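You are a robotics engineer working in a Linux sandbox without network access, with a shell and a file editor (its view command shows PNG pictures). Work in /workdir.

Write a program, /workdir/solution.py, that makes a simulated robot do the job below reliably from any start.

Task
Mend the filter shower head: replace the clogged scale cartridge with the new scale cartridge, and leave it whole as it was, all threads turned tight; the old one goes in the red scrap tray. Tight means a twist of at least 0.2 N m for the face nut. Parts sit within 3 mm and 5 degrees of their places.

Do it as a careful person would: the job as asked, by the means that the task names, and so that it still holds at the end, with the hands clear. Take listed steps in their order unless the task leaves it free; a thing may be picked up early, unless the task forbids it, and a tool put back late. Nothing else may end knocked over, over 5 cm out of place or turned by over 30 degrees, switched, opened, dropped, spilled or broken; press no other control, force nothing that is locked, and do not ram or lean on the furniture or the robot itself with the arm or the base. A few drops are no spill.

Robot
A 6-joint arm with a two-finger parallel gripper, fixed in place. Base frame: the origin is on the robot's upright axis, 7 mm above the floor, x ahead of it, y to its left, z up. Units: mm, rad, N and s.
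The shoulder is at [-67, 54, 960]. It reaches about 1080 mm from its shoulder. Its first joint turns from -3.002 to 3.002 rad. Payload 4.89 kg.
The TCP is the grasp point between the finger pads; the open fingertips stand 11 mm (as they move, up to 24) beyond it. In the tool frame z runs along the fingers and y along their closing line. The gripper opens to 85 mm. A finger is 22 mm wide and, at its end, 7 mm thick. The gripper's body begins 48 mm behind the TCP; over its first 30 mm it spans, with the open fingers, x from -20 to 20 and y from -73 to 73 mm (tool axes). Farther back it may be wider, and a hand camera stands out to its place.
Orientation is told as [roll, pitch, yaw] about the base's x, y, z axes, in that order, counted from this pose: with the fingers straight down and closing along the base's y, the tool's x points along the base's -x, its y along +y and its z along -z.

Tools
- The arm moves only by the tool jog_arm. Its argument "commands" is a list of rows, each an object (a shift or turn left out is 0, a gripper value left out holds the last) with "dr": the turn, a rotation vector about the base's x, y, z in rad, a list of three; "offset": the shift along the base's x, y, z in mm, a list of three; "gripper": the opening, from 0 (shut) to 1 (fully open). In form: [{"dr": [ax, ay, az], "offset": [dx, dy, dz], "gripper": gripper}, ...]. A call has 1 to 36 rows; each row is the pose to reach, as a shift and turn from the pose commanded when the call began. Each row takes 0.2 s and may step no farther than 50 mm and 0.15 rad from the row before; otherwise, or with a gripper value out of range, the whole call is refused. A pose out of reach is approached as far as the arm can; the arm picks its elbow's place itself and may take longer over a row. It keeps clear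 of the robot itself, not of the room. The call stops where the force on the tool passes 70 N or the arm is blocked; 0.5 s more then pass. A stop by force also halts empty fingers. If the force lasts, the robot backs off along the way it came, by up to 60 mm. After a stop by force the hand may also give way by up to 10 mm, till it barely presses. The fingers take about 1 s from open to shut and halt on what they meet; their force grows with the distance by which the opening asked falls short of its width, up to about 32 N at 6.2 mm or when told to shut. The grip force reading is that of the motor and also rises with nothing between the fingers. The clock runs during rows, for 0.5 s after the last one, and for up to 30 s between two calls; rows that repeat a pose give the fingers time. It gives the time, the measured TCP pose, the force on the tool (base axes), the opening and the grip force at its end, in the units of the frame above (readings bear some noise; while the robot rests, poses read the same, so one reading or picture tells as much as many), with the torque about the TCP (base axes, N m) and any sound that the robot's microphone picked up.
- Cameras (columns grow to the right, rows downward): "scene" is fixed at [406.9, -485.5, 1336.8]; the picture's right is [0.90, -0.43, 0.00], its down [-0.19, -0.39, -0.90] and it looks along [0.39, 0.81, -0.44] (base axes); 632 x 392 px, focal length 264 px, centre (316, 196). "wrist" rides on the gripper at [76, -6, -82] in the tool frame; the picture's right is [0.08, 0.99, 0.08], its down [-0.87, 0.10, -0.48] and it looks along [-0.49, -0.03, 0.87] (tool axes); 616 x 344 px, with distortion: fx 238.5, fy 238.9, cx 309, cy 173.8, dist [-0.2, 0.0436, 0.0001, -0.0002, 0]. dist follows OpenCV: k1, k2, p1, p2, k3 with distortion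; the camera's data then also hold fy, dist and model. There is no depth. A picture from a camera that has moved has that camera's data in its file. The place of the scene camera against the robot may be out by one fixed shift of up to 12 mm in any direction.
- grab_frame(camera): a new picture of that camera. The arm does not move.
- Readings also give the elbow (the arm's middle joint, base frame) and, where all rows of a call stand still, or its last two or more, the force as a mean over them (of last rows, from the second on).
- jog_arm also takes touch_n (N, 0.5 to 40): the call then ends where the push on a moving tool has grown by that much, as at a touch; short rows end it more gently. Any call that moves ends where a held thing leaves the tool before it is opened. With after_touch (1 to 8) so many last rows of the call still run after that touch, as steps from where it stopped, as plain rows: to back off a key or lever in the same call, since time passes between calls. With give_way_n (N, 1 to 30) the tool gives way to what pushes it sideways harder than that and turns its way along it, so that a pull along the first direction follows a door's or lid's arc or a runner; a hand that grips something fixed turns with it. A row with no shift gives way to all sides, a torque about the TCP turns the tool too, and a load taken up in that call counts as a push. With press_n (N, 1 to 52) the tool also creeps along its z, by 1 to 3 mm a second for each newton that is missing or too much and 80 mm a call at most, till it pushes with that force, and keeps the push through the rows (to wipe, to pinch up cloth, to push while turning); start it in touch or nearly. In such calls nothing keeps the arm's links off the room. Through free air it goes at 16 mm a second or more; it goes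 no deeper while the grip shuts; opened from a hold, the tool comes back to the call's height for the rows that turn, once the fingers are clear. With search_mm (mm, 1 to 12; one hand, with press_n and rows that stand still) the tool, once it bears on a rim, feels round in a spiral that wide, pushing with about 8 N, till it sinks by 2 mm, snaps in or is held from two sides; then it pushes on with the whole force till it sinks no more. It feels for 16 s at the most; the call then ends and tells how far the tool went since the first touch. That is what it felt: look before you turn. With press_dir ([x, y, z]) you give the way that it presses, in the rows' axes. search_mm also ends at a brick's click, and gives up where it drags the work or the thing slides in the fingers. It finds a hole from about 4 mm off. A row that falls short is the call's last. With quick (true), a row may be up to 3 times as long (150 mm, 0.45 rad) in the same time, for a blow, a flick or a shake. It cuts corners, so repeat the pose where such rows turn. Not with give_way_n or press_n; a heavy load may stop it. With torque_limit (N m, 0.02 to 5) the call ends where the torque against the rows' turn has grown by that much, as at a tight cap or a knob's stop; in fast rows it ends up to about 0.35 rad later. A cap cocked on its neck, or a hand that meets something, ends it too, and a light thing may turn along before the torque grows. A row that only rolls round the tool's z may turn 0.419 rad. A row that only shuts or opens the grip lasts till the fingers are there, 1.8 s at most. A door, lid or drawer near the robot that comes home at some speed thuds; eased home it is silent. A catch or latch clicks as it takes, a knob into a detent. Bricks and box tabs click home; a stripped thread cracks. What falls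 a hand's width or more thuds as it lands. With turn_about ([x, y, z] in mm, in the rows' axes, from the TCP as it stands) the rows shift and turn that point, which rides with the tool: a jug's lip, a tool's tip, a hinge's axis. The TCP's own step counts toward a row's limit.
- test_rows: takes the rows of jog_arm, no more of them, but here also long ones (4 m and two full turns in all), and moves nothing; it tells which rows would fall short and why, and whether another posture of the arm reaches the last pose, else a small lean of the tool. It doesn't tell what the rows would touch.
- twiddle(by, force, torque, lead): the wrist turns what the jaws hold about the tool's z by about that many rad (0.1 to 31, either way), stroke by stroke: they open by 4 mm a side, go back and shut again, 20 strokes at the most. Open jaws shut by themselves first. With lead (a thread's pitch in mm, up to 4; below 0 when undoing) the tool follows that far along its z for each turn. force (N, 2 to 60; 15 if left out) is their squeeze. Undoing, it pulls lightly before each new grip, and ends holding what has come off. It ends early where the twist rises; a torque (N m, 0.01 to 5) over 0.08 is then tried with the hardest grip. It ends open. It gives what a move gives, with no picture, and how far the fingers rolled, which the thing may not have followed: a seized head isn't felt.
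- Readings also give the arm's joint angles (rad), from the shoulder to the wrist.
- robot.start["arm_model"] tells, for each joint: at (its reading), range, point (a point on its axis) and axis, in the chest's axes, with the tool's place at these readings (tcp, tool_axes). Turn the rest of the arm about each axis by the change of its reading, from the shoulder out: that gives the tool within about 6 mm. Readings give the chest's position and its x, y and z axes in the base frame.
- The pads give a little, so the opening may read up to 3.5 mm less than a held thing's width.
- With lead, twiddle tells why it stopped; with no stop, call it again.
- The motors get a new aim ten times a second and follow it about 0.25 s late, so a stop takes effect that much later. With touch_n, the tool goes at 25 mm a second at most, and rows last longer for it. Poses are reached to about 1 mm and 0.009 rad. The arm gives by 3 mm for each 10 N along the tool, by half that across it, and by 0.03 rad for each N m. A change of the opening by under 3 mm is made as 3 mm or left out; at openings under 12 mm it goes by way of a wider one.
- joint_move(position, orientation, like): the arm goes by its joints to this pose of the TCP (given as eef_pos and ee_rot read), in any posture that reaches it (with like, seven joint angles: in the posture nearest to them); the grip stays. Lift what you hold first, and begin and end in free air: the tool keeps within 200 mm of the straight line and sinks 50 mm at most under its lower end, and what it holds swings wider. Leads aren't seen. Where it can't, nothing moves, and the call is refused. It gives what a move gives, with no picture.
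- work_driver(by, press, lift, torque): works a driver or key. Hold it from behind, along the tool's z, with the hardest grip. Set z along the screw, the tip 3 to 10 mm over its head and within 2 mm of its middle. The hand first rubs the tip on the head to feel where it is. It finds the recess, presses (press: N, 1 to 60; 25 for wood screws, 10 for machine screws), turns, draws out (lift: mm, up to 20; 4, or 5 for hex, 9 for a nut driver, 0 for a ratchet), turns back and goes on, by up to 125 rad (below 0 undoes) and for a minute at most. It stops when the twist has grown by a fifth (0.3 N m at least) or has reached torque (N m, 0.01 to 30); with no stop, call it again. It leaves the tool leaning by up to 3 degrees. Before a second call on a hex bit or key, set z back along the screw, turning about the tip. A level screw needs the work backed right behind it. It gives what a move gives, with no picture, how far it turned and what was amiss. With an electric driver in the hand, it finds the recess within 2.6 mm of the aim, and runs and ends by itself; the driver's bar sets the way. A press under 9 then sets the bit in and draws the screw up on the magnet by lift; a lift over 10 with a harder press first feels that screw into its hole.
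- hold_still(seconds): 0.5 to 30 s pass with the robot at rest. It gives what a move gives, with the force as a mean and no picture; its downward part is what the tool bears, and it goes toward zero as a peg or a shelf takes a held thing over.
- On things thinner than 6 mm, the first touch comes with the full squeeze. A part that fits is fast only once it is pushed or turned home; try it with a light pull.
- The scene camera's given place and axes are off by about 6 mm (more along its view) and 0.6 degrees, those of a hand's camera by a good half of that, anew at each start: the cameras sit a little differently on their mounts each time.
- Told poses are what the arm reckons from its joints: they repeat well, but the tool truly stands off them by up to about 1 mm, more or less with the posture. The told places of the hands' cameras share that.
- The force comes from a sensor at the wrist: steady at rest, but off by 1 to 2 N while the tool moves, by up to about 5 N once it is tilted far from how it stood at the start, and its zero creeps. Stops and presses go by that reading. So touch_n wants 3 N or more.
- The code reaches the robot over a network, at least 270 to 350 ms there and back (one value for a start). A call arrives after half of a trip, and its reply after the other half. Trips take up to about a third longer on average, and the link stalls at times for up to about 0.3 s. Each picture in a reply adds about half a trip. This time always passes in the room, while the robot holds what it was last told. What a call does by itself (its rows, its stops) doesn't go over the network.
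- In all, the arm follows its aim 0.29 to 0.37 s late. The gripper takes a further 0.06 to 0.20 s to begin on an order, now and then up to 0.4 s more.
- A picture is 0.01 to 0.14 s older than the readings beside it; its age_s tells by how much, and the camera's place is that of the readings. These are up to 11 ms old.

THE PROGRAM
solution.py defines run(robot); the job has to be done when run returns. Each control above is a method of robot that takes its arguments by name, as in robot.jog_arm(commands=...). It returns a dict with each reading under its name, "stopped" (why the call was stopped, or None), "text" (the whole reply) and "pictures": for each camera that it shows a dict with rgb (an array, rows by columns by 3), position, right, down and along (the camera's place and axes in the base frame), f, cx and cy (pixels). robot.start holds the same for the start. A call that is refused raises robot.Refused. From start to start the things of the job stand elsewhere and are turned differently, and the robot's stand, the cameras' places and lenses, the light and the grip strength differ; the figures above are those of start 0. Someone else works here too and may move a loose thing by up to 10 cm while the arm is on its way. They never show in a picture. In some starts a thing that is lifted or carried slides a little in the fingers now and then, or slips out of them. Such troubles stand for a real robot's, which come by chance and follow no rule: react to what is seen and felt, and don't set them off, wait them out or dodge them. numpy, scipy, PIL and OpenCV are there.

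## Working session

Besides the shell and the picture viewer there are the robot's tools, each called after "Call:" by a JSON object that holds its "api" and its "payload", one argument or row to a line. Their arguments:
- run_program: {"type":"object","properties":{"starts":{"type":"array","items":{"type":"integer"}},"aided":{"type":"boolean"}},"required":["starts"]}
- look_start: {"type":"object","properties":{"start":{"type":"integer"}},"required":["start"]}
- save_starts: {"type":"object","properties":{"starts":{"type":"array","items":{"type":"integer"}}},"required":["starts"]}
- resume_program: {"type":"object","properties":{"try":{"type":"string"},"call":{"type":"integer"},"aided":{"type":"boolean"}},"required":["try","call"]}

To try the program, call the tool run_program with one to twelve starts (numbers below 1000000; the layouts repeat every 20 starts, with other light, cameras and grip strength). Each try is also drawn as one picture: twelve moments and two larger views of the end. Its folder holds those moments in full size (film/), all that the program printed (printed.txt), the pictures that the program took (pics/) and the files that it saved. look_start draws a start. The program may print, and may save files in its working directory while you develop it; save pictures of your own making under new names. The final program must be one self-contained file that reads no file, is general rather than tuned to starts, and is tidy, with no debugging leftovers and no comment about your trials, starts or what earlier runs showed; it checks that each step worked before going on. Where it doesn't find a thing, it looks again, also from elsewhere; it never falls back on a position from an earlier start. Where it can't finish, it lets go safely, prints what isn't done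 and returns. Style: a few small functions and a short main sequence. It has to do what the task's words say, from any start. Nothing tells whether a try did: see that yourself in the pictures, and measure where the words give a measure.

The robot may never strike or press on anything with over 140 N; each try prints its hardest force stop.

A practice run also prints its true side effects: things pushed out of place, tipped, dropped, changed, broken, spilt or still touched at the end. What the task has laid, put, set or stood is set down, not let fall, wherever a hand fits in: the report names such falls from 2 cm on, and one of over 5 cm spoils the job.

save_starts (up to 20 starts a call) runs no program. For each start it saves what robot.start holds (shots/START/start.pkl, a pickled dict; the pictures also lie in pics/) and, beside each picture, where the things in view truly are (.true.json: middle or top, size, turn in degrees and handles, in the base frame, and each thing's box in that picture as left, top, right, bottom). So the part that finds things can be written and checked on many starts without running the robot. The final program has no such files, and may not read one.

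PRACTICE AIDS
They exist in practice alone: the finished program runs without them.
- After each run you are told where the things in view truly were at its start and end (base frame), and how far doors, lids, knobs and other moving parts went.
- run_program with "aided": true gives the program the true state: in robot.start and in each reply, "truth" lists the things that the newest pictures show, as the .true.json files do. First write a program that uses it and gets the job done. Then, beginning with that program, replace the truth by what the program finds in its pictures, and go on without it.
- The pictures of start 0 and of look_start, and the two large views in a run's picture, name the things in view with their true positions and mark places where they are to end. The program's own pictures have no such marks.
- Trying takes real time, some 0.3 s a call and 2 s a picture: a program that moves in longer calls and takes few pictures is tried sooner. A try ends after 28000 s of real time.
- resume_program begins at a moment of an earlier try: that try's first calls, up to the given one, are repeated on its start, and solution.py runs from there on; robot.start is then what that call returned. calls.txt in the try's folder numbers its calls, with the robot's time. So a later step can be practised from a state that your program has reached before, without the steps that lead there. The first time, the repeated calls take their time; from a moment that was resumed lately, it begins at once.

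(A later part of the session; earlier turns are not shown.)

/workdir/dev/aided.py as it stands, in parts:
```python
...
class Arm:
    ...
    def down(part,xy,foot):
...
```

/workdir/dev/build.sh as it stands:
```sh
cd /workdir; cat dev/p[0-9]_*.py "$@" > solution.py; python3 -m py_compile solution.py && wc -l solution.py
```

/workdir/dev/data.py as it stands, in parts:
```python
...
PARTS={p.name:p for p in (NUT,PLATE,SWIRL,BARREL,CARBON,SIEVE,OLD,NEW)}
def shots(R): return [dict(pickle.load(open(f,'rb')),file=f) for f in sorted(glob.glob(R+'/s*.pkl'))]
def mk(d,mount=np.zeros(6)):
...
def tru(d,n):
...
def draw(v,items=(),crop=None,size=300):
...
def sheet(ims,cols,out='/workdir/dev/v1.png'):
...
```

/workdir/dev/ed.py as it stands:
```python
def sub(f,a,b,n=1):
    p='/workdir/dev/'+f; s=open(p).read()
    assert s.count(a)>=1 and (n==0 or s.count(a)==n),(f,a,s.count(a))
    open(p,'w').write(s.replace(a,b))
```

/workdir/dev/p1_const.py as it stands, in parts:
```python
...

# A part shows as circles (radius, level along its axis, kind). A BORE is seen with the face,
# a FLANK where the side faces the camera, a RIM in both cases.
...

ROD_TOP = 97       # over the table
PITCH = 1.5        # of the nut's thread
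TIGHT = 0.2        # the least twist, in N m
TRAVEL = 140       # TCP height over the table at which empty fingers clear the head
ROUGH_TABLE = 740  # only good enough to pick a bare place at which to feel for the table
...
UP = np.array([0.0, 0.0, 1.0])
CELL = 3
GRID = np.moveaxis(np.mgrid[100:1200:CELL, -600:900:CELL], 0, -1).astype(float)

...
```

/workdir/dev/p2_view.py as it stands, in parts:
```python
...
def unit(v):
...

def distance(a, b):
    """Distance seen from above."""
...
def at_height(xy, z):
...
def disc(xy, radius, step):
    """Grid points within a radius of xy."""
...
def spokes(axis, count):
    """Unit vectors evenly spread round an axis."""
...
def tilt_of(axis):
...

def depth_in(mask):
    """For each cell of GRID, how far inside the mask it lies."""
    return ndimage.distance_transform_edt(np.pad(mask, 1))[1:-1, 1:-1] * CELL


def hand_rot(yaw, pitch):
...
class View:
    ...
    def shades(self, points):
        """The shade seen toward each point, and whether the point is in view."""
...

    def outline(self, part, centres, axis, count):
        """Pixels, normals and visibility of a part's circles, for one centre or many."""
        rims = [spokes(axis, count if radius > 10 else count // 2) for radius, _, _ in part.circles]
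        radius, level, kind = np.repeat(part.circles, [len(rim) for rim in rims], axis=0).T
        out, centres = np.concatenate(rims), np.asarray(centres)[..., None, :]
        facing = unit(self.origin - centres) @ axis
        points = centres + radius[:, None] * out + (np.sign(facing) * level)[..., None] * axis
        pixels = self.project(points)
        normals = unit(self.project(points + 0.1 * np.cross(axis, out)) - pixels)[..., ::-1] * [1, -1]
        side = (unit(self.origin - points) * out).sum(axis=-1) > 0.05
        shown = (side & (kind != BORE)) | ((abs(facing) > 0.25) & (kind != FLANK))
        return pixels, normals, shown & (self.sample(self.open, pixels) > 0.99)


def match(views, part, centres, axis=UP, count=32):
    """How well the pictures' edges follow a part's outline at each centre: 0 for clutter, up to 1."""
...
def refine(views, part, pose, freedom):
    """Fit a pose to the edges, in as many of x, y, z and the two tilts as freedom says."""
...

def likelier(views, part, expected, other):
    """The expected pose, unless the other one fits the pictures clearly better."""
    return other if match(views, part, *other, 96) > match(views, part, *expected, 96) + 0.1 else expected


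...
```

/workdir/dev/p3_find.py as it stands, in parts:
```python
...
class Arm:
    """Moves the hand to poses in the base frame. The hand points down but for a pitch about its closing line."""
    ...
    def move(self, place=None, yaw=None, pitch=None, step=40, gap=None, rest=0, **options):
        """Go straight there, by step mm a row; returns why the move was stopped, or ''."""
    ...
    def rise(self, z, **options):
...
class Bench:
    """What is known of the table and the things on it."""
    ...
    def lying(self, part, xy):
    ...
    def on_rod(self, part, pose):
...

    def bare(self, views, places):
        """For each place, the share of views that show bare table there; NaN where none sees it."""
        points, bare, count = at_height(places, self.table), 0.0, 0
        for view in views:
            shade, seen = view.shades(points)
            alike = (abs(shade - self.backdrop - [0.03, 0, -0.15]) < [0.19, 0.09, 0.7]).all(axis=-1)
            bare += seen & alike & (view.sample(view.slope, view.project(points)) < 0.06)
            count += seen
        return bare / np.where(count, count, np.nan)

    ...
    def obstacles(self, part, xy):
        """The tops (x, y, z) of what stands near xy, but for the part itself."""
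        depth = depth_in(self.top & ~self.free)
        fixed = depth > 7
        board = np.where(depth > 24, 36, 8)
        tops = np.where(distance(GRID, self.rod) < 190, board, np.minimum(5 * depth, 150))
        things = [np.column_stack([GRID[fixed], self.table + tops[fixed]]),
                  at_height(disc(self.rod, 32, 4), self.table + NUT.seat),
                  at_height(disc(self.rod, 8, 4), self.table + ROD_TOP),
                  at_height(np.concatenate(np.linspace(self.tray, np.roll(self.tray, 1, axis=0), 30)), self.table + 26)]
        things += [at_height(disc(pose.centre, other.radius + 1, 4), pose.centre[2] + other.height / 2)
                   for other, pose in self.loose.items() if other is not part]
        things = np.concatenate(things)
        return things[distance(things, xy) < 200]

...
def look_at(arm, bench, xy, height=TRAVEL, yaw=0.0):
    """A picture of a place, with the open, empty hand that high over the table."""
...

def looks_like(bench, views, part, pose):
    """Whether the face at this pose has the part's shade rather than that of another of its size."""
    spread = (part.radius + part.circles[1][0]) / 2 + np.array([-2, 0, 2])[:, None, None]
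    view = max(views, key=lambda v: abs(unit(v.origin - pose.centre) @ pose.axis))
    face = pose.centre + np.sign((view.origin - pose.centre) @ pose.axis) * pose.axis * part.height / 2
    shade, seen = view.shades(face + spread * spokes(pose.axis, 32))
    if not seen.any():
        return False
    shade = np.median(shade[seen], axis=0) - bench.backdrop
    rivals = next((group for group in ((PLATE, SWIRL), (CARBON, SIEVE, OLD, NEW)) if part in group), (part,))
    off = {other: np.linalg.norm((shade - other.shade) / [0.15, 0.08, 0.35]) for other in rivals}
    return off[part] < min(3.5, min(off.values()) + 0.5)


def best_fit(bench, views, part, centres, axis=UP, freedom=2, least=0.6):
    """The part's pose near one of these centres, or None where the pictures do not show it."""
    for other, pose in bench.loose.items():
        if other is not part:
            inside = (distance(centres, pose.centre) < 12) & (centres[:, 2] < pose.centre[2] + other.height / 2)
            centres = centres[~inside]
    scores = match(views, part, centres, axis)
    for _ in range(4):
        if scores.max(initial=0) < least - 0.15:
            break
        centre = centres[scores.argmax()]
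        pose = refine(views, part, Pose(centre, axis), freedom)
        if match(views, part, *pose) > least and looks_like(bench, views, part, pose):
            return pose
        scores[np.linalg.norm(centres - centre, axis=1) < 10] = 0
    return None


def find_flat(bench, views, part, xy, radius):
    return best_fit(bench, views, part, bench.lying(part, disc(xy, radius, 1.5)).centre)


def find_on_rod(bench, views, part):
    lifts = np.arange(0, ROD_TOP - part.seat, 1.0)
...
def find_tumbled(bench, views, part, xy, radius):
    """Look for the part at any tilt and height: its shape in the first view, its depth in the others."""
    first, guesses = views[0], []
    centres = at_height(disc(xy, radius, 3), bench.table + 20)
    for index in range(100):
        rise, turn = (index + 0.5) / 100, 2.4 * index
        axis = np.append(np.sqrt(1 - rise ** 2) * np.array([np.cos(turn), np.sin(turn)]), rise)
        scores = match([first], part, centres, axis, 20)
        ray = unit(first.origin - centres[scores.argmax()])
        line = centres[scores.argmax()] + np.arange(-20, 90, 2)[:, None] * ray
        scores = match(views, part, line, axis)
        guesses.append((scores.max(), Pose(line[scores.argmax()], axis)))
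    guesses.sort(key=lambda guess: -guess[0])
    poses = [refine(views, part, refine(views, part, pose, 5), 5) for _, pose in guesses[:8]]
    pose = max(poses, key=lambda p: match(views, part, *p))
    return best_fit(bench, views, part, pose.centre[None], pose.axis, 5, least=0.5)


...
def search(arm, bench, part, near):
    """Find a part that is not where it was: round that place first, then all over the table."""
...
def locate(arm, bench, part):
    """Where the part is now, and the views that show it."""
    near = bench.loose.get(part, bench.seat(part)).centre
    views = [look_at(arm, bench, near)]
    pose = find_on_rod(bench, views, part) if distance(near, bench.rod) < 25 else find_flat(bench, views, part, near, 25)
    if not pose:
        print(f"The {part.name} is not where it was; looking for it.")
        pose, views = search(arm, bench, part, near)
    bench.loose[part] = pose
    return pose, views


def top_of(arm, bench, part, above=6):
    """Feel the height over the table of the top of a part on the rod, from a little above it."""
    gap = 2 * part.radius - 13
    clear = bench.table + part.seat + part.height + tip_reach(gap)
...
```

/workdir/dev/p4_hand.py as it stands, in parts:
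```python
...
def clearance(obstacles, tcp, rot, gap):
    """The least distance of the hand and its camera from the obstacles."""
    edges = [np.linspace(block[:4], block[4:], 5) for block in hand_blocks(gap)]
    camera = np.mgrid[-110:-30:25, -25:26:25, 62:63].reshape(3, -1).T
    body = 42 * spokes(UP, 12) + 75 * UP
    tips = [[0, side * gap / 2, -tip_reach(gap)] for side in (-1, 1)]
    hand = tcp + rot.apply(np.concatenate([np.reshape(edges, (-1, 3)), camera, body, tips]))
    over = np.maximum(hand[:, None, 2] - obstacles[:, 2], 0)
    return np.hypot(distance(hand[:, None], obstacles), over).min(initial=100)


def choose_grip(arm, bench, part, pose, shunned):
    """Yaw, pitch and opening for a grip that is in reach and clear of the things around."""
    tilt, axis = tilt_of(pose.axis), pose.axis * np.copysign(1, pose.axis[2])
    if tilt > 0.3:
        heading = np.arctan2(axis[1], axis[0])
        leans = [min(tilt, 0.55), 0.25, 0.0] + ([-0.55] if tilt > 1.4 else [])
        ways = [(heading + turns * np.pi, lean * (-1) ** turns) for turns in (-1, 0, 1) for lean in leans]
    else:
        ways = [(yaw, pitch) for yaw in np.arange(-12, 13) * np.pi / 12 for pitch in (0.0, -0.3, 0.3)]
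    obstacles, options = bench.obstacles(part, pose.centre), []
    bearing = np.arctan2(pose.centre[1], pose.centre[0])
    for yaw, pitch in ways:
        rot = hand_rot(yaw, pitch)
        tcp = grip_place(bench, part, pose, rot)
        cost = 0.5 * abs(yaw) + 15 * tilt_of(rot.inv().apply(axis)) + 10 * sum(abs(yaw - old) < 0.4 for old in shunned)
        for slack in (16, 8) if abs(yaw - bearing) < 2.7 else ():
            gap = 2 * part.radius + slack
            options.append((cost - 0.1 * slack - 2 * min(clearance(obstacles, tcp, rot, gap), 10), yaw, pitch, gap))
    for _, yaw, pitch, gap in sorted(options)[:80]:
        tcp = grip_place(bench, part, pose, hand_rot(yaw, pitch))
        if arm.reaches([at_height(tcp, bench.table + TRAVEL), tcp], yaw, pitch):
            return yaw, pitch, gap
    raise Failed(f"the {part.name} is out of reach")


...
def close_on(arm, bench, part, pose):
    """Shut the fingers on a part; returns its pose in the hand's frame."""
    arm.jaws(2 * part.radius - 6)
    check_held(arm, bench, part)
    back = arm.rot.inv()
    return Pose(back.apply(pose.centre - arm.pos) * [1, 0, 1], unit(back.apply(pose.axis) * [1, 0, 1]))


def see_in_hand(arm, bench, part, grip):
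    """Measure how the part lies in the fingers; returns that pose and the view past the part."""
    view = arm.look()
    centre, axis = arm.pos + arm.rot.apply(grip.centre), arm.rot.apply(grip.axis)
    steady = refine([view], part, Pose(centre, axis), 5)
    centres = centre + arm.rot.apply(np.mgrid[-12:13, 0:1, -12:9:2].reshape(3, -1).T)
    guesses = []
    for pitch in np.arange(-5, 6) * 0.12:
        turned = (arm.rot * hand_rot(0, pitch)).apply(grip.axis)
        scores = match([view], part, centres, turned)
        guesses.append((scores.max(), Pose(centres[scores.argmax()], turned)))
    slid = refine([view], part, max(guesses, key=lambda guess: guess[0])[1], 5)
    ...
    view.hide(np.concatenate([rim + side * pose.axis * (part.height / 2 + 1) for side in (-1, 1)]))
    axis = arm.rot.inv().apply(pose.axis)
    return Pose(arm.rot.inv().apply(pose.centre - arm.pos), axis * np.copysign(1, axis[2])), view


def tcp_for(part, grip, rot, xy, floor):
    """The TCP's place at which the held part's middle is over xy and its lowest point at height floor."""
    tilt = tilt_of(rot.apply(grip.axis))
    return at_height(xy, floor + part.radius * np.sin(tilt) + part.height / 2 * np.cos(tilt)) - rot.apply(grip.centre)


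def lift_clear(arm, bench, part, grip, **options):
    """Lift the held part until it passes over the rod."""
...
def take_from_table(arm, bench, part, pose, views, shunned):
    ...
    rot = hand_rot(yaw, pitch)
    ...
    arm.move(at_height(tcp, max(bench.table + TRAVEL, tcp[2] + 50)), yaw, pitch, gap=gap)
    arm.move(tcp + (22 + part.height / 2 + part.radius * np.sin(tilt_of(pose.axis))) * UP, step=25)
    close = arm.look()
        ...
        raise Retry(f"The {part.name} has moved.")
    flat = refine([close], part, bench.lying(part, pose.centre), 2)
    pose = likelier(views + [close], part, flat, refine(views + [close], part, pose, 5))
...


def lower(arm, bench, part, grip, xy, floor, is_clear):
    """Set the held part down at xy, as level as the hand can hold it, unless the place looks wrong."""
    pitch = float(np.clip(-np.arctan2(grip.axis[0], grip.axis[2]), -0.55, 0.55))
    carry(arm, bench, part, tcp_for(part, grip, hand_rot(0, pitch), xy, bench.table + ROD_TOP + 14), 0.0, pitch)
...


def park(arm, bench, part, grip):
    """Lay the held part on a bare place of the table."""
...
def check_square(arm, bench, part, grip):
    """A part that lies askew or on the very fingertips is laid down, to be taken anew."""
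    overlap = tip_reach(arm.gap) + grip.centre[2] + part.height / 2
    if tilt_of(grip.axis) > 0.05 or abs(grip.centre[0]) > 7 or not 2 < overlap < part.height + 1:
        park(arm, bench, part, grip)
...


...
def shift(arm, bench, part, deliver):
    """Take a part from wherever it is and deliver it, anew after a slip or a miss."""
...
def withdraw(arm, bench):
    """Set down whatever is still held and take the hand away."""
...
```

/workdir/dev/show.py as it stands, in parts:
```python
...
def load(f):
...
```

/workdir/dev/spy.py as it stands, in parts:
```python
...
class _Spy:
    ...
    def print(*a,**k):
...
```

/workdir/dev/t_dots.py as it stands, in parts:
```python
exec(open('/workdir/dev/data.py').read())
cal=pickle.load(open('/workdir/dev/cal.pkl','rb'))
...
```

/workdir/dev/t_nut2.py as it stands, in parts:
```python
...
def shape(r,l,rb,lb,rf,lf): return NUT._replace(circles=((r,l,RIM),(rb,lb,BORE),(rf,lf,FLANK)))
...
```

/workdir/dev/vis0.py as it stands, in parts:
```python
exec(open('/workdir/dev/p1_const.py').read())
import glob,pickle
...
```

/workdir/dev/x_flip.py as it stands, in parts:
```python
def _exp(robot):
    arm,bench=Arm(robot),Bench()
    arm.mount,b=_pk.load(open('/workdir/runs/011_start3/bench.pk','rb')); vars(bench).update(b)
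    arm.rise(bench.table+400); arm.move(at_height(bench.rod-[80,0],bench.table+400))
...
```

```bash
cd /workdir && cp -r dev dev_bak1 && python3 - <<'E'
exec(open('/workdir/dev/ed.py').read())
# parts
s=open('dev/p1_const.py').read()
a=s.index('# A part shows'); b=s.index('ROD_TOP =')
s=s[:a]+'''# A part shows as circles (radius, level on its axis as seen from the top, from the underside, kind).
# A BORE is seen with the face, a FLANK where the side faces the camera, a RIM in both cases.
RIM, BORE, FLANK = range(3)
Part = namedtuple("Part", "name radius height seat shade circles")
Pose = namedtuple("Pose", "centre axis")


def ring(name, radius, height, seat, shade, bore=5.6, bevel=1.0, collar=0.0):
    """seat: the underside's height over the table when fitted. shade: see shade_of, against the table."""
    top, mouth = (height - bevel) / 2, height / 2 - bevel
    circles = (radius, top, collar - top, RIM), (bore, mouth, -mouth, BORE), (radius, collar - top, top, FLANK)
    return Part(name, radius, height, seat, shade, circles)


COLLAR = 4.7  # the height of the nut's narrow foot
NUT = ring("face nut", 15, 15, 82.5, (0.3, 0.04, -0.35), collar=COLLAR)
PLATE = ring("spray plate", 29, 8, 74.5, (0.2, 0.0, -0.1))
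SWIRL = ring("swirl disc", 29, 8, 66.5, (0.2, 0.32, -0.3))
BARREL = ring("filter barrel", 29, 36.5, 30, (0.15, 0.0, 0.25), bore=21.6, bevel=2.0)
CARBON = ring("carbon block", 21, 10, 56, (0.16, 0.0, -0.95))
SIEVE = ring("steel sieve", 21, 8, 48, (0.3, 0.02, -0.3))
OLD = ring("clogged scale cartridge", 21, 18, 30, (0.78, 0.02, -0.42))
NEW = ring("new scale cartridge", 21, 18, 30, (-0.6, 0.03, -0.2))
HEAD = Part("shower head", 29, 0, 0, None, ((29, 82, 0, RIM), (29, 74.5, 0, FLANK), (29, 66.5, 0, FLANK)))
SIDED = NUT, PLATE, SWIRL  # the others are alike either way up

'''+s[b:]
open('dev/p1_const.py','w').write(s)
sub('p2_view.py','radius, level, kind = np.repeat','radius, over, under, kind = np.repeat')
sub('p2_view.py','(np.sign(facing) * level)[..., None] * axis','np.where(facing > 0, over, under)[..., None] * axis')
sub('p2_view.py','''def depth_in(''','''def top_side(part, axis):
    """The axis that has to end pointing up; of a part that is alike either way up, the one nearer to that."""
    return axis if part in SIDED or axis[2] > 0 else -axis


def depth_in(''')
sub('p2_view.py','''    def outline(self''','''    def facing(self, pose):
        """1 where the camera looks straight at the top of a part, -1 where at its underside."""
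        return unit(self.origin - pose.centre) @ pose.axis

    def outline(self''')
sub('p2_view.py','facing = unit(self.origin - centres) @ axis','facing = self.facing(Pose(centres, axis))')
s=open('dev/p3_find.py').read()
a=s.index('def looks_like'); b=s.index('    if not seen.any():')
s=s[:a]+'''def face_shades(views, part, pose, radii):
    """Shades round circles on the face that is seen best, which of them are in view, and that face's normal."""
    view = max(views, key=lambda v: abs(v.facing(pose)))
    normal = np.sign(view.facing(pose)) * pose.axis
    circles = np.reshape(radii, (-1, 1, 1)) * spokes(pose.axis, 96)
    return *view.shades(pose.centre + normal * part.height / 2 + circles), normal


def looks_like(bench, views, part, pose):
    """Whether the face at this pose has the part's shade rather than that of another of its size."""
    shade, seen, _ = face_shades(views, part, pose, (part.radius + part.circles[1][0]) / 2 + np.array([-2, 0, 2]))
'''+s[b:]
s=s.replace('''def best_fit(''','''def which_way_up(views, part, pose):
    """The pose with its axis pointing out of the top: the discs have jets there, the nut has no collar."""
    if part is NUT:
        other = refine(views, part, Pose(pose.centre + COLLAR * pose.axis, -pose.axis), 5)
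        return likelier(views, part, pose, other, 0.05)
    if part in SIDED:
        shade, seen, normal = face_shades(views, part, pose, np.arange(14, 26))
        pattern = abs(np.fft.rfft(seen * (shade[..., 2] - np.median(shade[..., 2])))) / 48
        return Pose(pose.centre, normal if pattern[:, 12:26].max() > 0.018 else -normal)
    return pose


def best_fit(''')
s=s.replace('''def find_flat(bench, views, part, xy, radius):
    return best_fit(bench, views, part, bench.lying(part, disc(xy, radius, 1.5)).centre)
''','''def find_flat(bench, views, part, xy, radius):
    centres = bench.lying(part, disc(xy, radius, 1.5)).centre
    poses = [best_fit(bench, views, part, centres, axis) for axis in ((UP, -UP) if part is NUT else (UP,))]
    return max(filter(None, poses), key=lambda pose: match(views, part, *pose, 96), default=None)
''')
s=s.replace('''        pose, views = search(arm, bench, part, near)
    bench.loose[part] = pose
    return pose, views
''','''        pose, views = search(arm, bench, part, near)
    if tilt_of(pose.axis) > 0.8:
        ahead = unit(pose.axis[:2] * np.copysign(1, pose.axis[:2] @ pose.centre[:2]))
        views.append(look_at(arm, bench, pose.centre[:2] - 70 * ahead, yaw=np.arctan2(ahead[1], ahead[0])))
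        pose = refine(views, part, pose, 5)
    bench.loose[part] = pose if bench.on_rod(part, pose) else which_way_up(views, part, pose)
    return bench.loose[part], views
''')
open('dev/p3_find.py','w').write(s)
sub('p4_hand.py','''    body = 42 * spokes(UP, 12) + 75 * UP
''','''    body = np.concatenate([45 * spokes(UP, 12) + level * UP for level in range(80, 260, 25)])
''')
sub('p4_hand.py','''    tilt, axis = tilt_of(pose.axis), pose.axis * np.copysign(1, pose.axis[2])
    if tilt > 0.3:''','''    tilt, axis = tilt_of(pose.axis), pose.axis * np.copysign(1, pose.axis[2])
    if tilt > 0.3:''')
sub('p4_hand.py','''        ways = [(yaw, pitch) for yaw in np.arange(-12, 13) * np.pi / 12 for pitch in (0.0, -0.3, 0.3)]
''','''        pitches = (0.0, -0.3, 0.3 if top_side(part, pose.axis)[2] > 0 else np.pi / 2 - LEAN)
        ways = [(yaw, pitch) for yaw in np.arange(-12, 13) * np.pi / 12 for pitch in pitches]
''')
sub('p4_hand.py','''        cost = 0.5 * abs(yaw) + 15 * tilt_of(rot.inv().apply(axis)) + 10''','''        askew = np.arccos(np.clip(top_side(part, rot.inv().apply(pose.axis))[2], -1, 1))
        cost = 0.5 * abs(yaw) + 15 * askew + 10''')
sub('p4_hand.py','[min(tilt, 0.55), 0.25, 0.0] + ([-0.55] if','[min(tilt, LEAN), 0.25, 0.0] + ([-LEAN] if')
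sub('p4_hand.py','unit(back.apply(pose.axis) * [1, 0, 1]))','top_side(part, unit(back.apply(pose.axis) * [1, 0, 1])))')
sub('p4_hand.py','''    axis = arm.rot.inv().apply(pose.axis)
    return Pose(arm.rot.inv().apply(pose.centre - arm.pos), axis * np.copysign(1, axis[2])), view
''','''    return Pose(*arm.rot.inv().apply([pose.centre - arm.pos, pose.axis])), view
''')
sub('p4_hand.py','pitch = float(np.clip(-np.arctan2(grip.axis[0], grip.axis[2]), -0.55, 0.55))','pitch = laying_pitch(grip)',2)
sub('p4_hand.py','''def lower(arm''','''def laying_pitch(grip):
    """The hand's pitch that lays a held part down top up; failing that, on its rim or upside down."""
    askew = np.arctan2(grip.axis[0], grip.axis[2])
    rest = 0 if abs(askew) < 1.8 else np.pi / 2 if abs(askew) < 2.4 else np.pi
    return float(np.clip(np.copysign(rest, askew) - askew, -LEAN, LEAN))


def lower(arm''')
sub('p4_hand.py','as level as the hand can hold it, unless','unless')
sub('p4_hand.py','if tilt_of(grip.axis) > 0.05 or','if grip.axis[2] < np.cos(0.05) or')
sub('p1_const.py','TRAVEL = 140','LEAN = 0.57        # how far the hand can pitch toward its camera over the table\nTRAVEL = 140')
sub('p2_view.py','def likelier(views, part, expected, other):','def likelier(views, part, expected, other, margin=0.1):')
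sub('p2_view.py','*expected, 96) + 0.1 else','*expected, 96) + margin else')
sub('p3_find.py','things[distance(things, xy) < 200]','things[distance(things, xy) < 260]')
E
cat > dev/t1.py <<'E'
exec(open('/workdir/dev/data.py').read())
R='/workdir/runs/013_start3'
m,b=pickle.load(open('/workdir/runs/011_start3/bench.pk','rb')); B=Bench(); vars(B).update(b)
G={}
for d in shots(R):
    if not d['tag'].startswith('look_at<_exp'): continue
    n=d['tag'].split(':')[1].replace('_',' '); G.setdefault(n,[]).append((mk(d,m),tru(d,n)))
ims=[]
for n,l in G.items():
    V=[x[0] for x in l]; t=l[0][1]; P=PARTS[n]
    for VV in (V,V[::-1]):
        t0=time.time(); p=find_tumbled(B,VV,P,np.array(t['centre'])+[15,-10,0],55)
        print(n,t['centre'],p and (p.centre,p.axis,round(match(VV,P,*p),2)),round(time.time()-t0,1))
        if p:
            q=which_way_up(VV,P,p); print('   ->',q.centre,q.axis,round(match(VV,P,*q),2),[which_way_up([v],P,p).axis for v in VV])
E
python3 dev/t1.py
```

```text
Traceback (most recent call last):
  File "/workdir/dev/t1.py", line 12, in <module>
    t0=time.time(); p=find_tumbled(B,VV,P,np.array(t['centre'])+[15,-10,0],55)
                      ~~~~~~~~~~~~^^^^^^^^^^^^^^^^^^^^^^^^^^^^^^^^^^^^^^^^^^^^
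  File "/workdir/dev/p3_find.py", line 258, in find_tumbled
    scores = match([first], part, centres, axis, 20)
  File "/workdir/dev/p2_view.py", line 149, in match
    pixels, normals, shown = view.outline(part, centres, axis, count)
                             ~~~~~~~~~~~~^^^^^^^^^^^^^^^^^^^^^^^^^^^^
  File "/workdir/dev/p2_view.py", line 131, in outline
    rims = [spokes(axis, count if radius > 10 else count // 2) for radius, _, _ in part.circles]
                                                                   ^^^^^^^^^^^^
ValueError: too many values to unpack (expected 3)
```

```bash
cd /workdir && sed -i 's/for radius, _, _ in part.circles/for radius, *_ in part.circles/' dev/p2_view.py && python3 dev/t1.py
```

```text
face nut [687.0, 362.0, 752.0] (array([686.67, 362.33, 751.27]), array([-0.88,  0.48,  0.01]), np.float64(0.52)) 3.3
   -> [686.67 362.33 751.27] [-0.88  0.48  0.01] 0.52 [array([-0.88,  0.48,  0.01]), array([-0.88,  0.48,  0.01])]
face nut [687.0, 362.0, 752.0] None 3.4
swirl disc [582.0, 351.0, 766.0] (array([582.4 , 351.2 , 765.59]), array([ 1.,  0., -0.]), np.float64(0.79)) 3.0
   -> [582.4  351.2  765.59] [-1. -0.  0.] 0.79 [array([-1., -0.,  0.]), array([-1., -0.,  0.])]
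swirl disc [582.0, 351.0, 766.0] (array([582.4 , 351.2 , 765.59]), array([ 1.,  0., -0.]), np.float64(0.79)) 3.1
   -> [582.4  351.2  765.59] [-1. -0.  0.] 0.79 [array([-1., -0.,  0.]), array([-1., -0.,  0.])]
steel sieve [513.0, 668.0, 758.0] (array([512.85, 668.64, 757.22]), array([-0.96,  0.28,  0.01]), np.float64(0.67)) 2.9
   -> [512.85 668.64 757.22] [-0.96  0.28  0.01] 0.67 [array([-0.96,  0.28,  0.01]), array([-0.96,  0.28,  0.01])]
steel sieve [513.0, 668.0, 758.0] None 3.1
filter barrel [505.0, 559.0, 766.0] (array([504.91, 559.38, 765.62]), array([ 0.97, -0.25, -0.01]), np.float64(0.78)) 3.6
   -> [504.91 559.38 765.62] [ 0.97 -0.25 -0.01] 0.78 [array([ 0.97, -0.25, -0.01]), array([ 0.97, -0.25, -0.01])]
filter barrel [505.0, 559.0, 766.0] (array([504.26, 559.84, 765.36]), array([ 0.94, -0.32,  0.09]), np.float64(0.66)) 3.6
   -> [504.26 559.84 765.36] [ 0.94 -0.32  0.09] 0.66 [array([ 0.94, -0.32,  0.09]), array([ 0.94, -0.32,  0.09])]
```

```bash
cd /workdir && cat > dev/x_drop.py <<'E'

def _exp(robot):
    arm,bench=Arm(robot),Bench(); rng=np.random.default_rng(_SEED)
    arm.mount,b=_pk.load(open('/workdir/runs/'+_RUN+'/bench.pk','rb')); vars(bench).update(b)
    arm.rise(bench.table+400); arm.move(at_height(bench.rod-[120,0],bench.table+400))
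    def truth(): return {t['name']:t for t in robot.grab_frame(camera='wrist')['truth']}
    T=truth()
    for p in (NUT,PLATE,SWIRL,BARREL,CARBON,SIEVE,NEW): bench.loose[p]=bench.lying(p,T[p.name]['centre'])
    bench.loose[OLD]=Pose(at_height(bench.tray.mean(0),bench.table+13),UP)
    def dropper(arm,bench,part,grip):
        lift_clear(arm,bench,part,grip)
        xy=bench.rod+(arm.pos[:2]-bench.rod)*rng.uniform(0.03,1)**_POW
        pitch=rng.choice(_PITCH)*rng.choice([1,1,-0.6])
        arm.move(tcp_for(part,grip,hand_rot(0,pitch),xy,bench.table+ROD_TOP+14+40*(abs(pitch)>.7)),0.0,pitch)
        arm.move(arm.aim,gap=85,rest=10)
        bench.loose[part]=bench.lying(part,arm.pos)
        print('DROP',part.name,'at',(xy-bench.rod).round(),'pitch',round(pitch,1),end=' ')
    lost=set()
    for part in _PARTS:
        if part in lost: continue
        try:
            shift(arm,bench,part,dropper)
            arm.rise(bench.table+300); arm.move(arm.aim-[60,0,0],0.0,0.0); t=truth().get(part.name)
            print('->',t and ((t['centre']-at_height(bench.rod,bench.table)).round(),t['tilt']))
            shift(arm,bench,part,park_square)
        except Failed as e:
            print('FAILED',e); lost.add(part); withdraw(arm,bench)
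def park_square(arm,bench,part,grip):
    park(arm,bench,part,check_square(arm,bench,part,grip))
_run=_exp
E
echo "_RUN='011_start3'; _SEED=1; _POW=1; _PITCH=[0,0.4,1.0,1.4]; _PARTS=[NUT,SWIRL,PLATE,NUT,SIEVE,CARBON,NUT,NEW,BARREL,PLATE]" > dev/x_cfg.py; sh dev/build.sh dev/spy.py dev/x_drop.py dev/x_cfg.py
```

```text
1063 solution.py
```

Call:
{"api": "resume_program", "payload": {
  "try": "011_start3",
  "call": 160,
  "aided": true
}}

```text
start 3: the program ran to its end; ended at 1838 s after 798 calls; force stops 0; side effects: none; picture: runs/014_start3/film.png
truly, at the start (base frame, mm): new scale cartridge middle [463.0, 473.0, 745.0], turned -45.0 degrees; filter barrel middle [623.0, 479.0, 785.0], turned 12.0 degrees; swirl disc middle [623.0, 479.0, 807.0], turned 12.0 degrees; spray plate middle [623.0, 479.0, 815.0], turned 12.0 degrees; face nut middle [623.0, 479.0, 827.0], turned 117.0 degrees; red scrap tray top [715.0, 209.0, 740.0], turned -156.0 degrees; scrap tray middle [715.0, 209.0, 749.0], turned -156.0 degrees
truly, at the end (base frame, mm): new scale cartridge middle [464.0, 474.0, 745.0], turned -45.0 degrees; steel sieve middle [596.0, 772.0, 740.0], turned -33.0 degrees; carbon block middle [487.0, 375.0, 741.0], turned -145.0 degrees; swirl disc middle [586.0, 348.0, 740.0], turned -82.0 degrees; spray plate middle [622.0, 615.0, 740.0], turned 115.0 degrees; face nut middle [689.0, 363.0, 744.0], turned -76.0 degrees; clogged scale cartridge middle [717.0, 209.0, 749.0], turned 12.0 degrees; red scrap tray top [716.0, 209.0, 740.0], turned -156.0 degrees; leaflet middle [922.0, 567.0, 869.0], turned -86.0 degrees; shower hose pack middle [557.0, 993.0, 766.0], turned -106.0 degrees; scrap tray middle [716.0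, 209.0, 749.0], turned -156.0 degrees
DROP face nut at [ 33. -63.] pitch -0.8 -> (array([ -54., -107.,    7.]), 0)
The face nut is not where it was; looking for it.
DROP swirl disc at [ -8. -26.] pitch -0.8 -> (array([ -54., -172.,    3.]), 0)
The swirl disc is not where it was; looking for it.
DROP spray plate at [-9. 44.] pitch 1.4 -> (array([-54., 102.,   3.]), 0)
The spray plate is not where it was; looking for it.
DROP face nut at [  52. -100.] pitch 0.4 -> (array([  27., -117.,    7.]), 0)
The face nut is not where it was; looking for it.
DROP steel sieve at [-63. 105.] pitch 0.0 -> (array([-63., 105.,   3.]), 0)
DROP carbon block at [-103.  -80.] pitch 1.4 -> (array([-62., -87.,   4.]), 180)
DROP face nut at [ 24. -41.] pitch -0.2 -> (array([ 81., -51.,   7.]), 180)
The face nut is not where it was; looking for it.
The face nut did not lie square in the fingers.
The face nut did not lie square in the fingers.
The face nut did not lie square in the fingers.
The face nut did not lie square in the fingers.
The face nut did not lie square in the fingers.
The face nut did not lie square in the fingers.
The face nut did not lie square in the fingers.
The face nut did not lie square in the fingers.
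FAILED the face nut could not be moved
DROP new scale cartridge at [-51.  -2.] pitch 0.0 -> (array([-92.,  -7.,  21.]), 90)
The new scale cartridge is not where it was; looking for it.
The new scale cartridge did not lie square in the fingers.
DROP filter barrel at [-19.  14.] pitch 0.4 -> (array([-176.,  432.,   28.]), 90)
The filter barrel is not where it was; looking for it.
The filter barrel has moved.
The filter barrel is not where it was; looking for it.
The filter barrel has moved.
The filter barrel is not where it was; looking for it.
The filter barrel is not in the fingers.
The filter barrel is not where it was; looking for it.
The filter barrel has moved.
The filter barrel is not where it was; looking for it.
The filter barrel is not in the fingers.
The filter barrel is not where it was; looking for it.
The filter barrel is not in the fingers.
The filter barrel is not where it was; looking for it.
The filter barrel has moved.
The filter barrel is not where it was; looking for it.
The filter barrel has moved.
FAILED the filter barrel could not be moved
DROP spray plate at [-0. 31.] pitch 1.0 -> (array([-23.,  72.,   3.]), 0)
The spray plate is not where it was; looking for it.
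```

```bash
cd /workdir && L=runs/014_start3/log.txt; awk '/DROP face nut at \[ 24/{f=1} /DROP new/{f=0} f' $L | grep -E '^#>|PIC' | grep -v search | cut -c1-150 | head -24; echo; awk '/DROP filter/{f=1} /FAILED the filter/{f=0} f' $L | grep -E '^#|take_from|look_at<locate.*PIC' | sed 's/filter.barrel//; s/ F \[.*Tz//' | cut -c1-150 | head -44
```

```text
308 truth<_exp:face_nut PIC ([704.0, 429.0, 744.0], 180)
310 look_at<locate<_exp:face_nut PIC ([704.0, 429.0, 744.0], 180)
#> locate face nut [703.7 429.2 744. ] [ 0.  0. -1.] m=0.84
#> choose_grip face nut [-1.05  1.   46.  ]
326 take_from_table<_exp:face_nut PIC ([704.0, 429.0, 744.0], 180)
331 see_in_hand<take_from_table<_exp:face_nut PIC ([704.0, 430.0, 764.0], 180)
#> see_in_hand face nut [  8.8   0.9 -28.5] [-42.4  -7. ] was [  4.8  -0.  -21.8]
334 see_in_hand<lower<park:face_nut PIC ([690.0, 362.0, 867.0], 155)
#> see_in_hand face nut [  8.3   0.7 -25.9] [-47.6  -2.1] was [  8.8   0.9 -28.5]
336 see_in_hand<lower<park:face_nut PIC ([689.0, 362.0, 799.0], 155)
#> see_in_hand face nut [  7.2   0.7 -23.7] [-50.3  -0.5] was [  8.3   0.7 -25.9]
342 look_at<locate<_exp:face_nut PIC ([691.0, 363.0, 744.0], 180)
#> locate face nut [690.8 362.9 744. ] [ 0.  0. -1.] m=0.81
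#> choose_grip face nut [ 3.14  1.   46.  ]
347 take_from_table<_exp:face_nut PIC ([691.0, 363.0, 744.0], 180)
352 see_in_hand<take_from_table<_exp:face_nut PIC ([690.0, 363.0, 764.0], 180)
#> see_in_hand face nut [  9.6  -0.  -25. ] [-45.5  -3.1] was [  5.6  -0.  -21.2]
356 see_in_hand<lower<park:face_nut PIC ([689.0, 363.0, 865.0], 155)
#> see_in_hand face nut [  9.    0.6 -22.9] [-49.6  -0. ] was [  9.6  -0.  -25. ]
358 see_in_hand<lower<park:face_nut PIC ([689.0, 363.0, 798.0], 155)
#> see_in_hand face nut [  9.3   0.7 -23.2] [-47.7  -0.4] was [  9.    0.6 -22.9]
364 look_at<locate<_exp:face_nut PIC ([692.0, 361.0, 744.0], 180)
#> locate face nut [691.6 361.1 744. ] [ 0.  0. -1.] m=0.81
#> choose_grip face nut [-1.31  1.   46.  ]

## DROP  at [-19.  14.] pitch 0.4
## -> (array([-176.,  432.,   28.]), 90)
584 look_at<locate<_exp: PIC ([447.0, 912.0, 765.0], 90)
## The  is not where it was; looking for it.
#> locate  [601.3 775.7 725.6] [-0.39 -0.23  0.89] m=0.65
#> choose_grip  [ 0.53 -0.47 74.  ]
604 take_from_table<_exp: jog 1535.1 [594.8, 771.9, 876.9] [-0.004, -0.466, 0.533] 0.02 g 74.4 0.0  
605 take_from_table<_exp: jog 1536.7 [595.9, 772.5, 813.0] [-0.002, -0.466, 0.533] 0.01 g 74.4 0.0  
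606 take_from_table<_exp: PIC ([447.0, 912.0, 765.0], 90)
## The  has moved.
609 look_at<locate<_exp: PIC ([447.0, 912.0, 765.0], 90)
## The  is not where it was; looking for it.
#> locate  [600.7 775.1 725.6] [-0.36 -0.2   0.91] m=0.69
#> choose_grip  [ 0.52 -0.42 74.  ]
623 take_from_table<_exp: jog 1562.6 [595.3, 772.2, 876.9] [-0.004, -0.424, 0.525] 0.02 g 74.4 0.1  
624 take_from_table<_exp: jog 1564.2 [595.4, 771.9, 812.0] [-0.001, -0.424, 0.524] 0.02 g 74.4 0.0  
625 take_from_table<_exp: PIC ([447.0, 912.0, 765.0], 90)
## The  has moved.
628 look_at<locate<_exp: PIC ([447.0, 912.0, 765.0], 90)
## The  is not where it was; looking for it.
#> locate  [601.4 773.7 726.7] [-0.41 -0.12  0.9 ] m=0.65
#> choose_grip  [ 0.28 -0.44 74.  ]
642 take_from_table<_exp: jog 1592.0 [595.5, 771.5, 877.5] [0.0, -0.442, 0.272] 0.03 g 74.4 0.1  
643 take_from_table<_exp: jog 1593.6 [596.1, 771.8, 812.7] [0.0, -0.442, 0.272] 0.0 g 74.4 0.1  
644 take_from_table<_exp: PIC ([447.0, 912.0, 765.0], 90)
645 take_from_table<_exp: jog 1595.6 [595.2, 773.7, 812.6] [0.0, -0.442, 0.272] -0.03 g 74.4 0.0  
646 feel<take_from_table<_exp: jog 1599.4 [595.5, 774.0, 760.1] [0.002, -0.45, 0.28] 0.05 g 74.4 0.1  
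647 jaws<close_on<take_from_table: jog 1601.0 [595.4, 773.9, 760.1] [0.002, -0.45, 0.28] 0.04 g 52.4 0.0  
## The  is not in the fingers.
650 look_at<locate<_exp: PIC ([447.0, 912.0, 765.0], 90)
## The  is not where it was; looking for it.
#> locate  [601.3 775.3 726.3] [-0.39 -0.21  0.89] m=0.66
#> choose_grip  [ 0.49 -0.46 74.  ]
664 take_from_table<_exp: jog 1628.8 [596.2, 772.5, 874.9] [0.002, -0.461, 0.49] 0.04 g 74.4 0.2  
665 take_from_table<_exp: jog 1631.2 [595.0, 771.7, 813.6] [0.002, -0.461, 0.49] 0.0 g 74.4 0.1  
666 take_from_table<_exp: PIC ([447.0, 912.0, 765.0], 90)
## The  has moved.
669 look_at<locate<_exp: PIC ([447.0, 912.0, 765.0], 90)
## The  is not where it was; looking for it.
#> locate  [601.3 774.5 726.5] [-0.41 -0.16  0.9 ] m=0.65
#> choose_grip  [ 0.38 -0.45 74.  ]
683 take_from_table<_exp: jog 1657.0 [595.6, 772.6, 876.6] [0.002, -0.45, 0.37] -0.03 g 74.4 0.1  
684 take_from_table<_exp: jog 1658.7 [595.5, 772.5, 813.3] [0.003, -0.457, 0.377] -0.02 g 74.4 0.1  
685 take_from_table<_exp: PIC ([447.0, 912.0, 765.0], 90)
```

```bash
cd /workdir && cat > dev/t1.py <<'E'
exec(open('/workdir/dev/data.py').read())
ims=[]
for R in sorted(glob.glob('/workdir/runs/01[01]_*')):
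    m,b=pickle.load(open(R+'/bench.pk','rb'))
    im=np.uint8(np.dstack([b['top']*100+b['free']*155]*3)); cv2.circle(im,tuple(np.int32((b['rod']-GRID[0,0])/CELL)[::-1]),4,(0,0,255),-1)
    im[abs(distance(GRID,[0,0])-986)<3]=(0,200,0)
    ims.append(cv2.resize(im[::-1,::-1],(400,290)))
ims.append(cv2.resize(cv2.imread(sorted(glob.glob('/workdir/runs/014_start3/film/*'))[-1]),(400,290)))
sheet(ims,4)
E
python3 dev/t1.py
```

```text
(no output)
```

View /workdir/dev/v1.png

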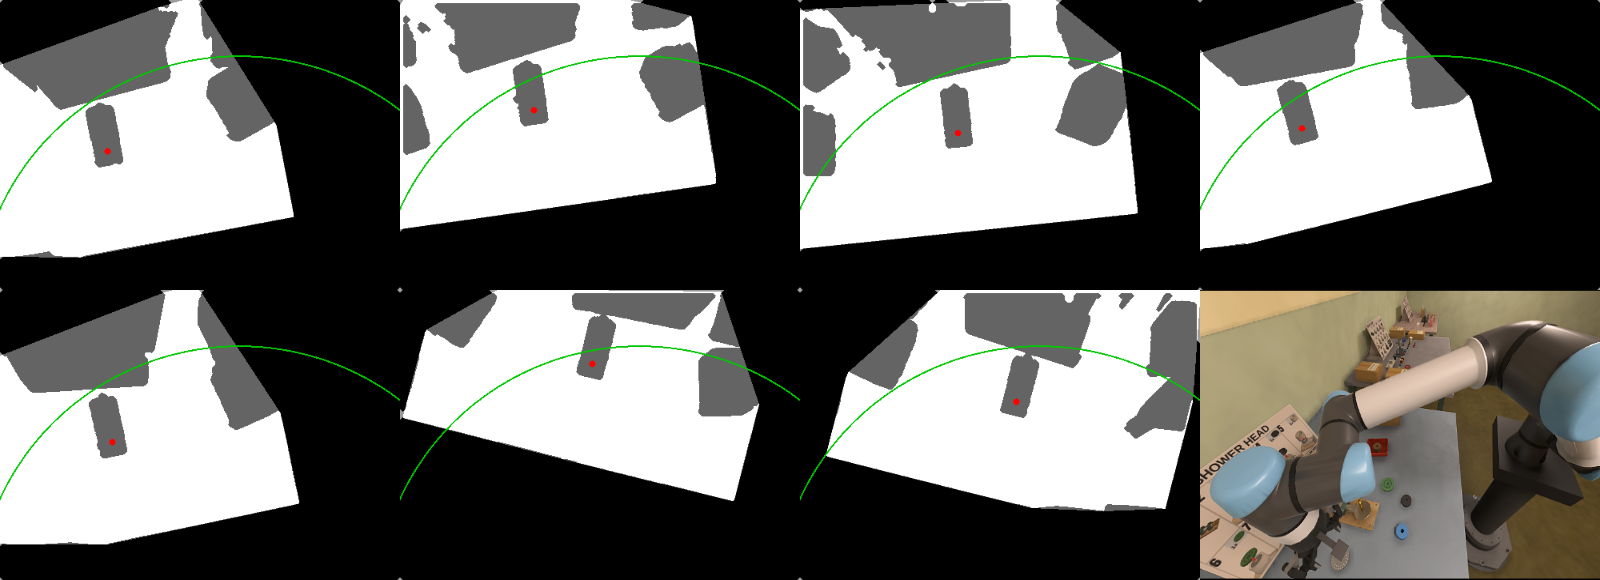

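```bash
cd /workdir && python3 - <<'E'
exec(open('/workdir/dev/ed.py').read())
sub('p1_const.py','np.mgrid[100:1200:CELL, -600:900:CELL]','np.mgrid[40:1200:CELL, -660:1080:CELL]')
sub('p2_view.py','''def top_side(''','''def half_span(part, axis):
    """How far a part with this axis reaches above and below its middle."""
    return part.radius * np.sin(tilt_of(axis)) + part.height / 2 * np.cos(tilt_of(axis))


def top_side(''')
sub('p4_hand.py','''    tilt = tilt_of(rot.apply(grip.axis))
    return at_height(xy, floor + part.radius * np.sin(tilt) + part.height / 2 * np.cos(tilt)) - rot.apply(grip.centre)''','''    return at_height(xy, floor + half_span(part, rot.apply(grip.axis))) - rot.apply(grip.centre)''')
sub('p4_hand.py','(22 + part.height / 2 + part.radius * np.sin(tilt_of(pose.axis)))','(22 + half_span(part, pose.axis))')
sub('p4_hand.py','refine([close], part, bench.lying(part, pose.centre), 2)','refine([close], part, Pose(bench.lying(part, pose.centre).centre, np.copysign(UP, pose.axis[2])), 2)')
sub('p3_find.py','pose.centre[2] + other.height / 2)\n                   for other','pose.centre[2] + half_span(other, pose.axis))\n                   for other')
sub('p3_find.py','''    def bare(self''','''    def has_room(self, part, centres, axis):
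        """For each centre, whether the part could be there: neither in the table nor in another part."""
        floor = centres[..., 2] - half_span(part, axis) + 4
        room = floor > self.table
        for other, pose in self.loose.items():
            if other is not part:
                room &= (distance(centres, pose.centre) > 15) | (floor > pose.centre[2] + other.height / 2)
        return room

    def bare(self''')
s=open('dev/p3_find.py').read()
a=s.index('def best_fit'); b=s.index('def find_flat')
s=s[:a]+'''def is_there(bench, views, part, pose, least):
    return match(views, part, *pose) > least and bench.has_room(part, *pose) and looks_like(bench, views, part, pose)


def best_fit(bench, views, part, centres, axis=UP, least=0.6):
    """The part's pose near one of these centres, or None where the pictures do not show it."""
    scores = match(views, part, centres, axis) * bench.has_room(part, centres, axis)
    for _ in range(4):
        if scores.max(initial=0) < least - 0.15:
            break
        centre = centres[scores.argmax()]
        pose = refine(views, part, Pose(centre, axis), 2)
        if is_there(bench, views, part, pose, least):
            return pose
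        scores[np.linalg.norm(centres - centre, axis=1) < 10] = 0
    return None


'''+s[b:]
s=s.replace('''    pose = max(poses, key=lambda p: match(views, part, *p))
    return best_fit(bench, views, part, pose.centre[None], pose.axis, 5, least=0.5)
''','''    return best_of(views, part, [pose for pose in poses if is_there(bench, views, part, pose, 0.3)])
''')
s=s.replace('''    return max(filter(None, poses), key=lambda pose: match(views, part, *pose, 96), default=None)
''','''    return best_of(views, part, poses)
''')
s=s.replace('''def find_flat''','''def best_of(views, part, poses):
    return max(filter(None, poses), key=lambda pose: match(views, part, *pose, 96), default=None)


def find_flat''')
open('dev/p3_find.py','w').write(s)
open('dev/data.py','a').write('''
def load_bench(R):
    m,b=pickle.load(open('/workdir/runs/'+R+'/bench.pk','rb')); B=Bench(); vars(B).update(b)
    if B.top.shape!=GRID.shape[:2]: B.top,B.free=[np.pad(x,((20,0),(20,60)),mode='edge') for x in (B.top,B.free)]
    return m,B
''')
sub('x_drop.py','vars(bench).update(b)\n',"vars(bench).update(b)\n    if bench.top.shape!=GRID.shape[:2]: bench.top,bench.free=[np.pad(x,((20,0),(20,60)),mode='edge') for x in (bench.top,bench.free)]\n")
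E
cat > dev/t_srch.py <<'E'
exec(open('/workdir/dev/data.py').read())
from multiprocessing import Pool
m,B=load_bench(sys.argv[2]); D=shots('/workdir/runs/'+sys.argv[1])
D=[d for d in D if d['tag'].startswith('look_at<search') and abs(d['state']['eef_pos'][2]-B.table-175)<20]
def job(i):
    ds=D[i:i+3]; V=[mk(d,m) for d in ds]; place=V[0].tcp[:2]+[20,0]; out=[]
    T={t['name']:t for d in ds for t in d['truth'] if t['name'] in PARTS}
    own=ds[0]['tag'].split(':')[1].replace('_',' ')
    for n,P in PARTS.items():
        if len(sys.argv)>3 and n!=own: continue
        B.loose={PARTS[k]:Pose(np.array(t['centre']),UP) for k,t in T.items()}
        p=best_of(V,P,[find_flat(B,V,P,place,50)]+[find_tumbled(B,V[k:]+V[:k],P,place,55) for k in range(3)])
        if p: out.append(f"{n[:6]} {'OK' if n in T and np.linalg.norm(p.centre-T[n]['centre'])<5 else 'FALSE'} {match(V,P,*p):.2f} t{np.degrees(np.arccos(p.axis[2])):.0f}"+(f"/{T[n]['tilt']}" if n in T else ''))
        elif n in T and distance(T[n]['centre'],place)<50: out.append(f"{n[:6]} MISSED")
    return ds[0]['file'][-7:-4]+f' {(place-B.rod).round()} '+', '.join(out)
idx=[];seen=[]
for i in range(0,len(D)-2,3):
    p=np.array(D[i]['state']['eef_pos'])
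    if len(sys.argv)>3 or all(distance(p,q)>8 for q in seen): idx.append(i); seen.append(p)
for r in Pool(os.cpu_count()).imap(job,idx): print(r,flush=True)
E
nproc; time OMP_NUM_THREADS=1 python3 dev/t_srch.py 014_start3 011_start3
```

```text
2
030 [-54. -95.] face n OK 0.83 t2/0, swirl  OK 0.90 t1/0
079 [-130.  -15.] new sc OK 0.93 t0/0
085 [-84. 106.] face n FALSE 0.67 t81/0, spray  OK 0.87 t2/0, filter OK 0.95 t0/0
091 [  86. -130.] face n OK 0.85 t0/0
097 [ -52. -173.] swirl  OK 0.92 t1/0
146 [-56.  98.] face n FALSE 0.69 t89/0, spray  OK 0.84 t3/0, filter OK 0.95 t1/0, steel  FALSE 0.51 t98/0
195 [  35. -118.] face n OK 0.84 t0/0
318 [ 86. -54.] face n OK 0.84 t180/180, filter FALSE 0.40 t87/0
521 [-82.  -9.] face n FALSE 0.46 t46/180, new sc OK 0.69 t92/90
598 [-32. 266.] face n FALSE 0.50 t2/180, steel  OK 0.89 t1/0
Still running in the background as job /tmp/bash_jobs.1000/145b68b63163 (pid 3511).
```

```bash
cd /workdir && tail -2 /tmp/bash_jobs.1000/145b68b63163/stdout; cat > dev/t1.py <<'E'
exec(open('/workdir/dev/data.py').read())
m,B=load_bench('011_start3'); ims=[]
for n0,P in ((85,NUT),(146,NUT),(521,NUT),(598,NUT)):
    ds=[pickle.load(open(f'/workdir/runs/014_start3/s{n:03d}.pkl','rb')) for n in (n0,n0+2,n0+4)]; V=[mk(d,m) for d in ds]; place=V[0].tcp[:2]+[20,0]
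    T={t['name']:t for d in ds for t in d['truth'] if t['name'] in PARTS}; B.loose={PARTS[k]:Pose(np.array(t['centre']),UP) for k,t in T.items()}
    p=best_of(V,P,[find_flat(B,V,P,place,50)]+[find_tumbled(B,V[k:]+V[:k],P,place,55) for k in range(3)])
    print(p.centre-[0,0,B.table],p.axis,[round(match([v],P,*p),2) for v in V]); ims+=[draw(v,[(P,p)],4,250) for v in V]
sheet(ims,6)
E
python3 dev/t1.py
```

```text
598 [-32. 266.] face n FALSE 0.50 t2/180, steel  OK 0.89 t1/0
619 [ 20. 222.] spray  FALSE 0.31 t57/0, filter FALSE 0.31 t71/90
[532.48 565.17  12.2 ] [0.98 0.15 0.15] [np.float64(0.69), np.float64(0.54), np.float64(0.5)]
[527.65 562.49  19.28] [ 1.   -0.06  0.02] [np.float64(0.7), np.float64(0.55), np.float64(0.51)]
[596.97 478.68  13.47] [0.72 0.05 0.69] [np.float64(0.59), np.float64(0.37), np.float64(0.38)]
[580.04 755.71  70.52] [-0.04 -0.01  1.  ] [np.float64(-0.11), np.float64(0.75), np.float64(0.76)]
```

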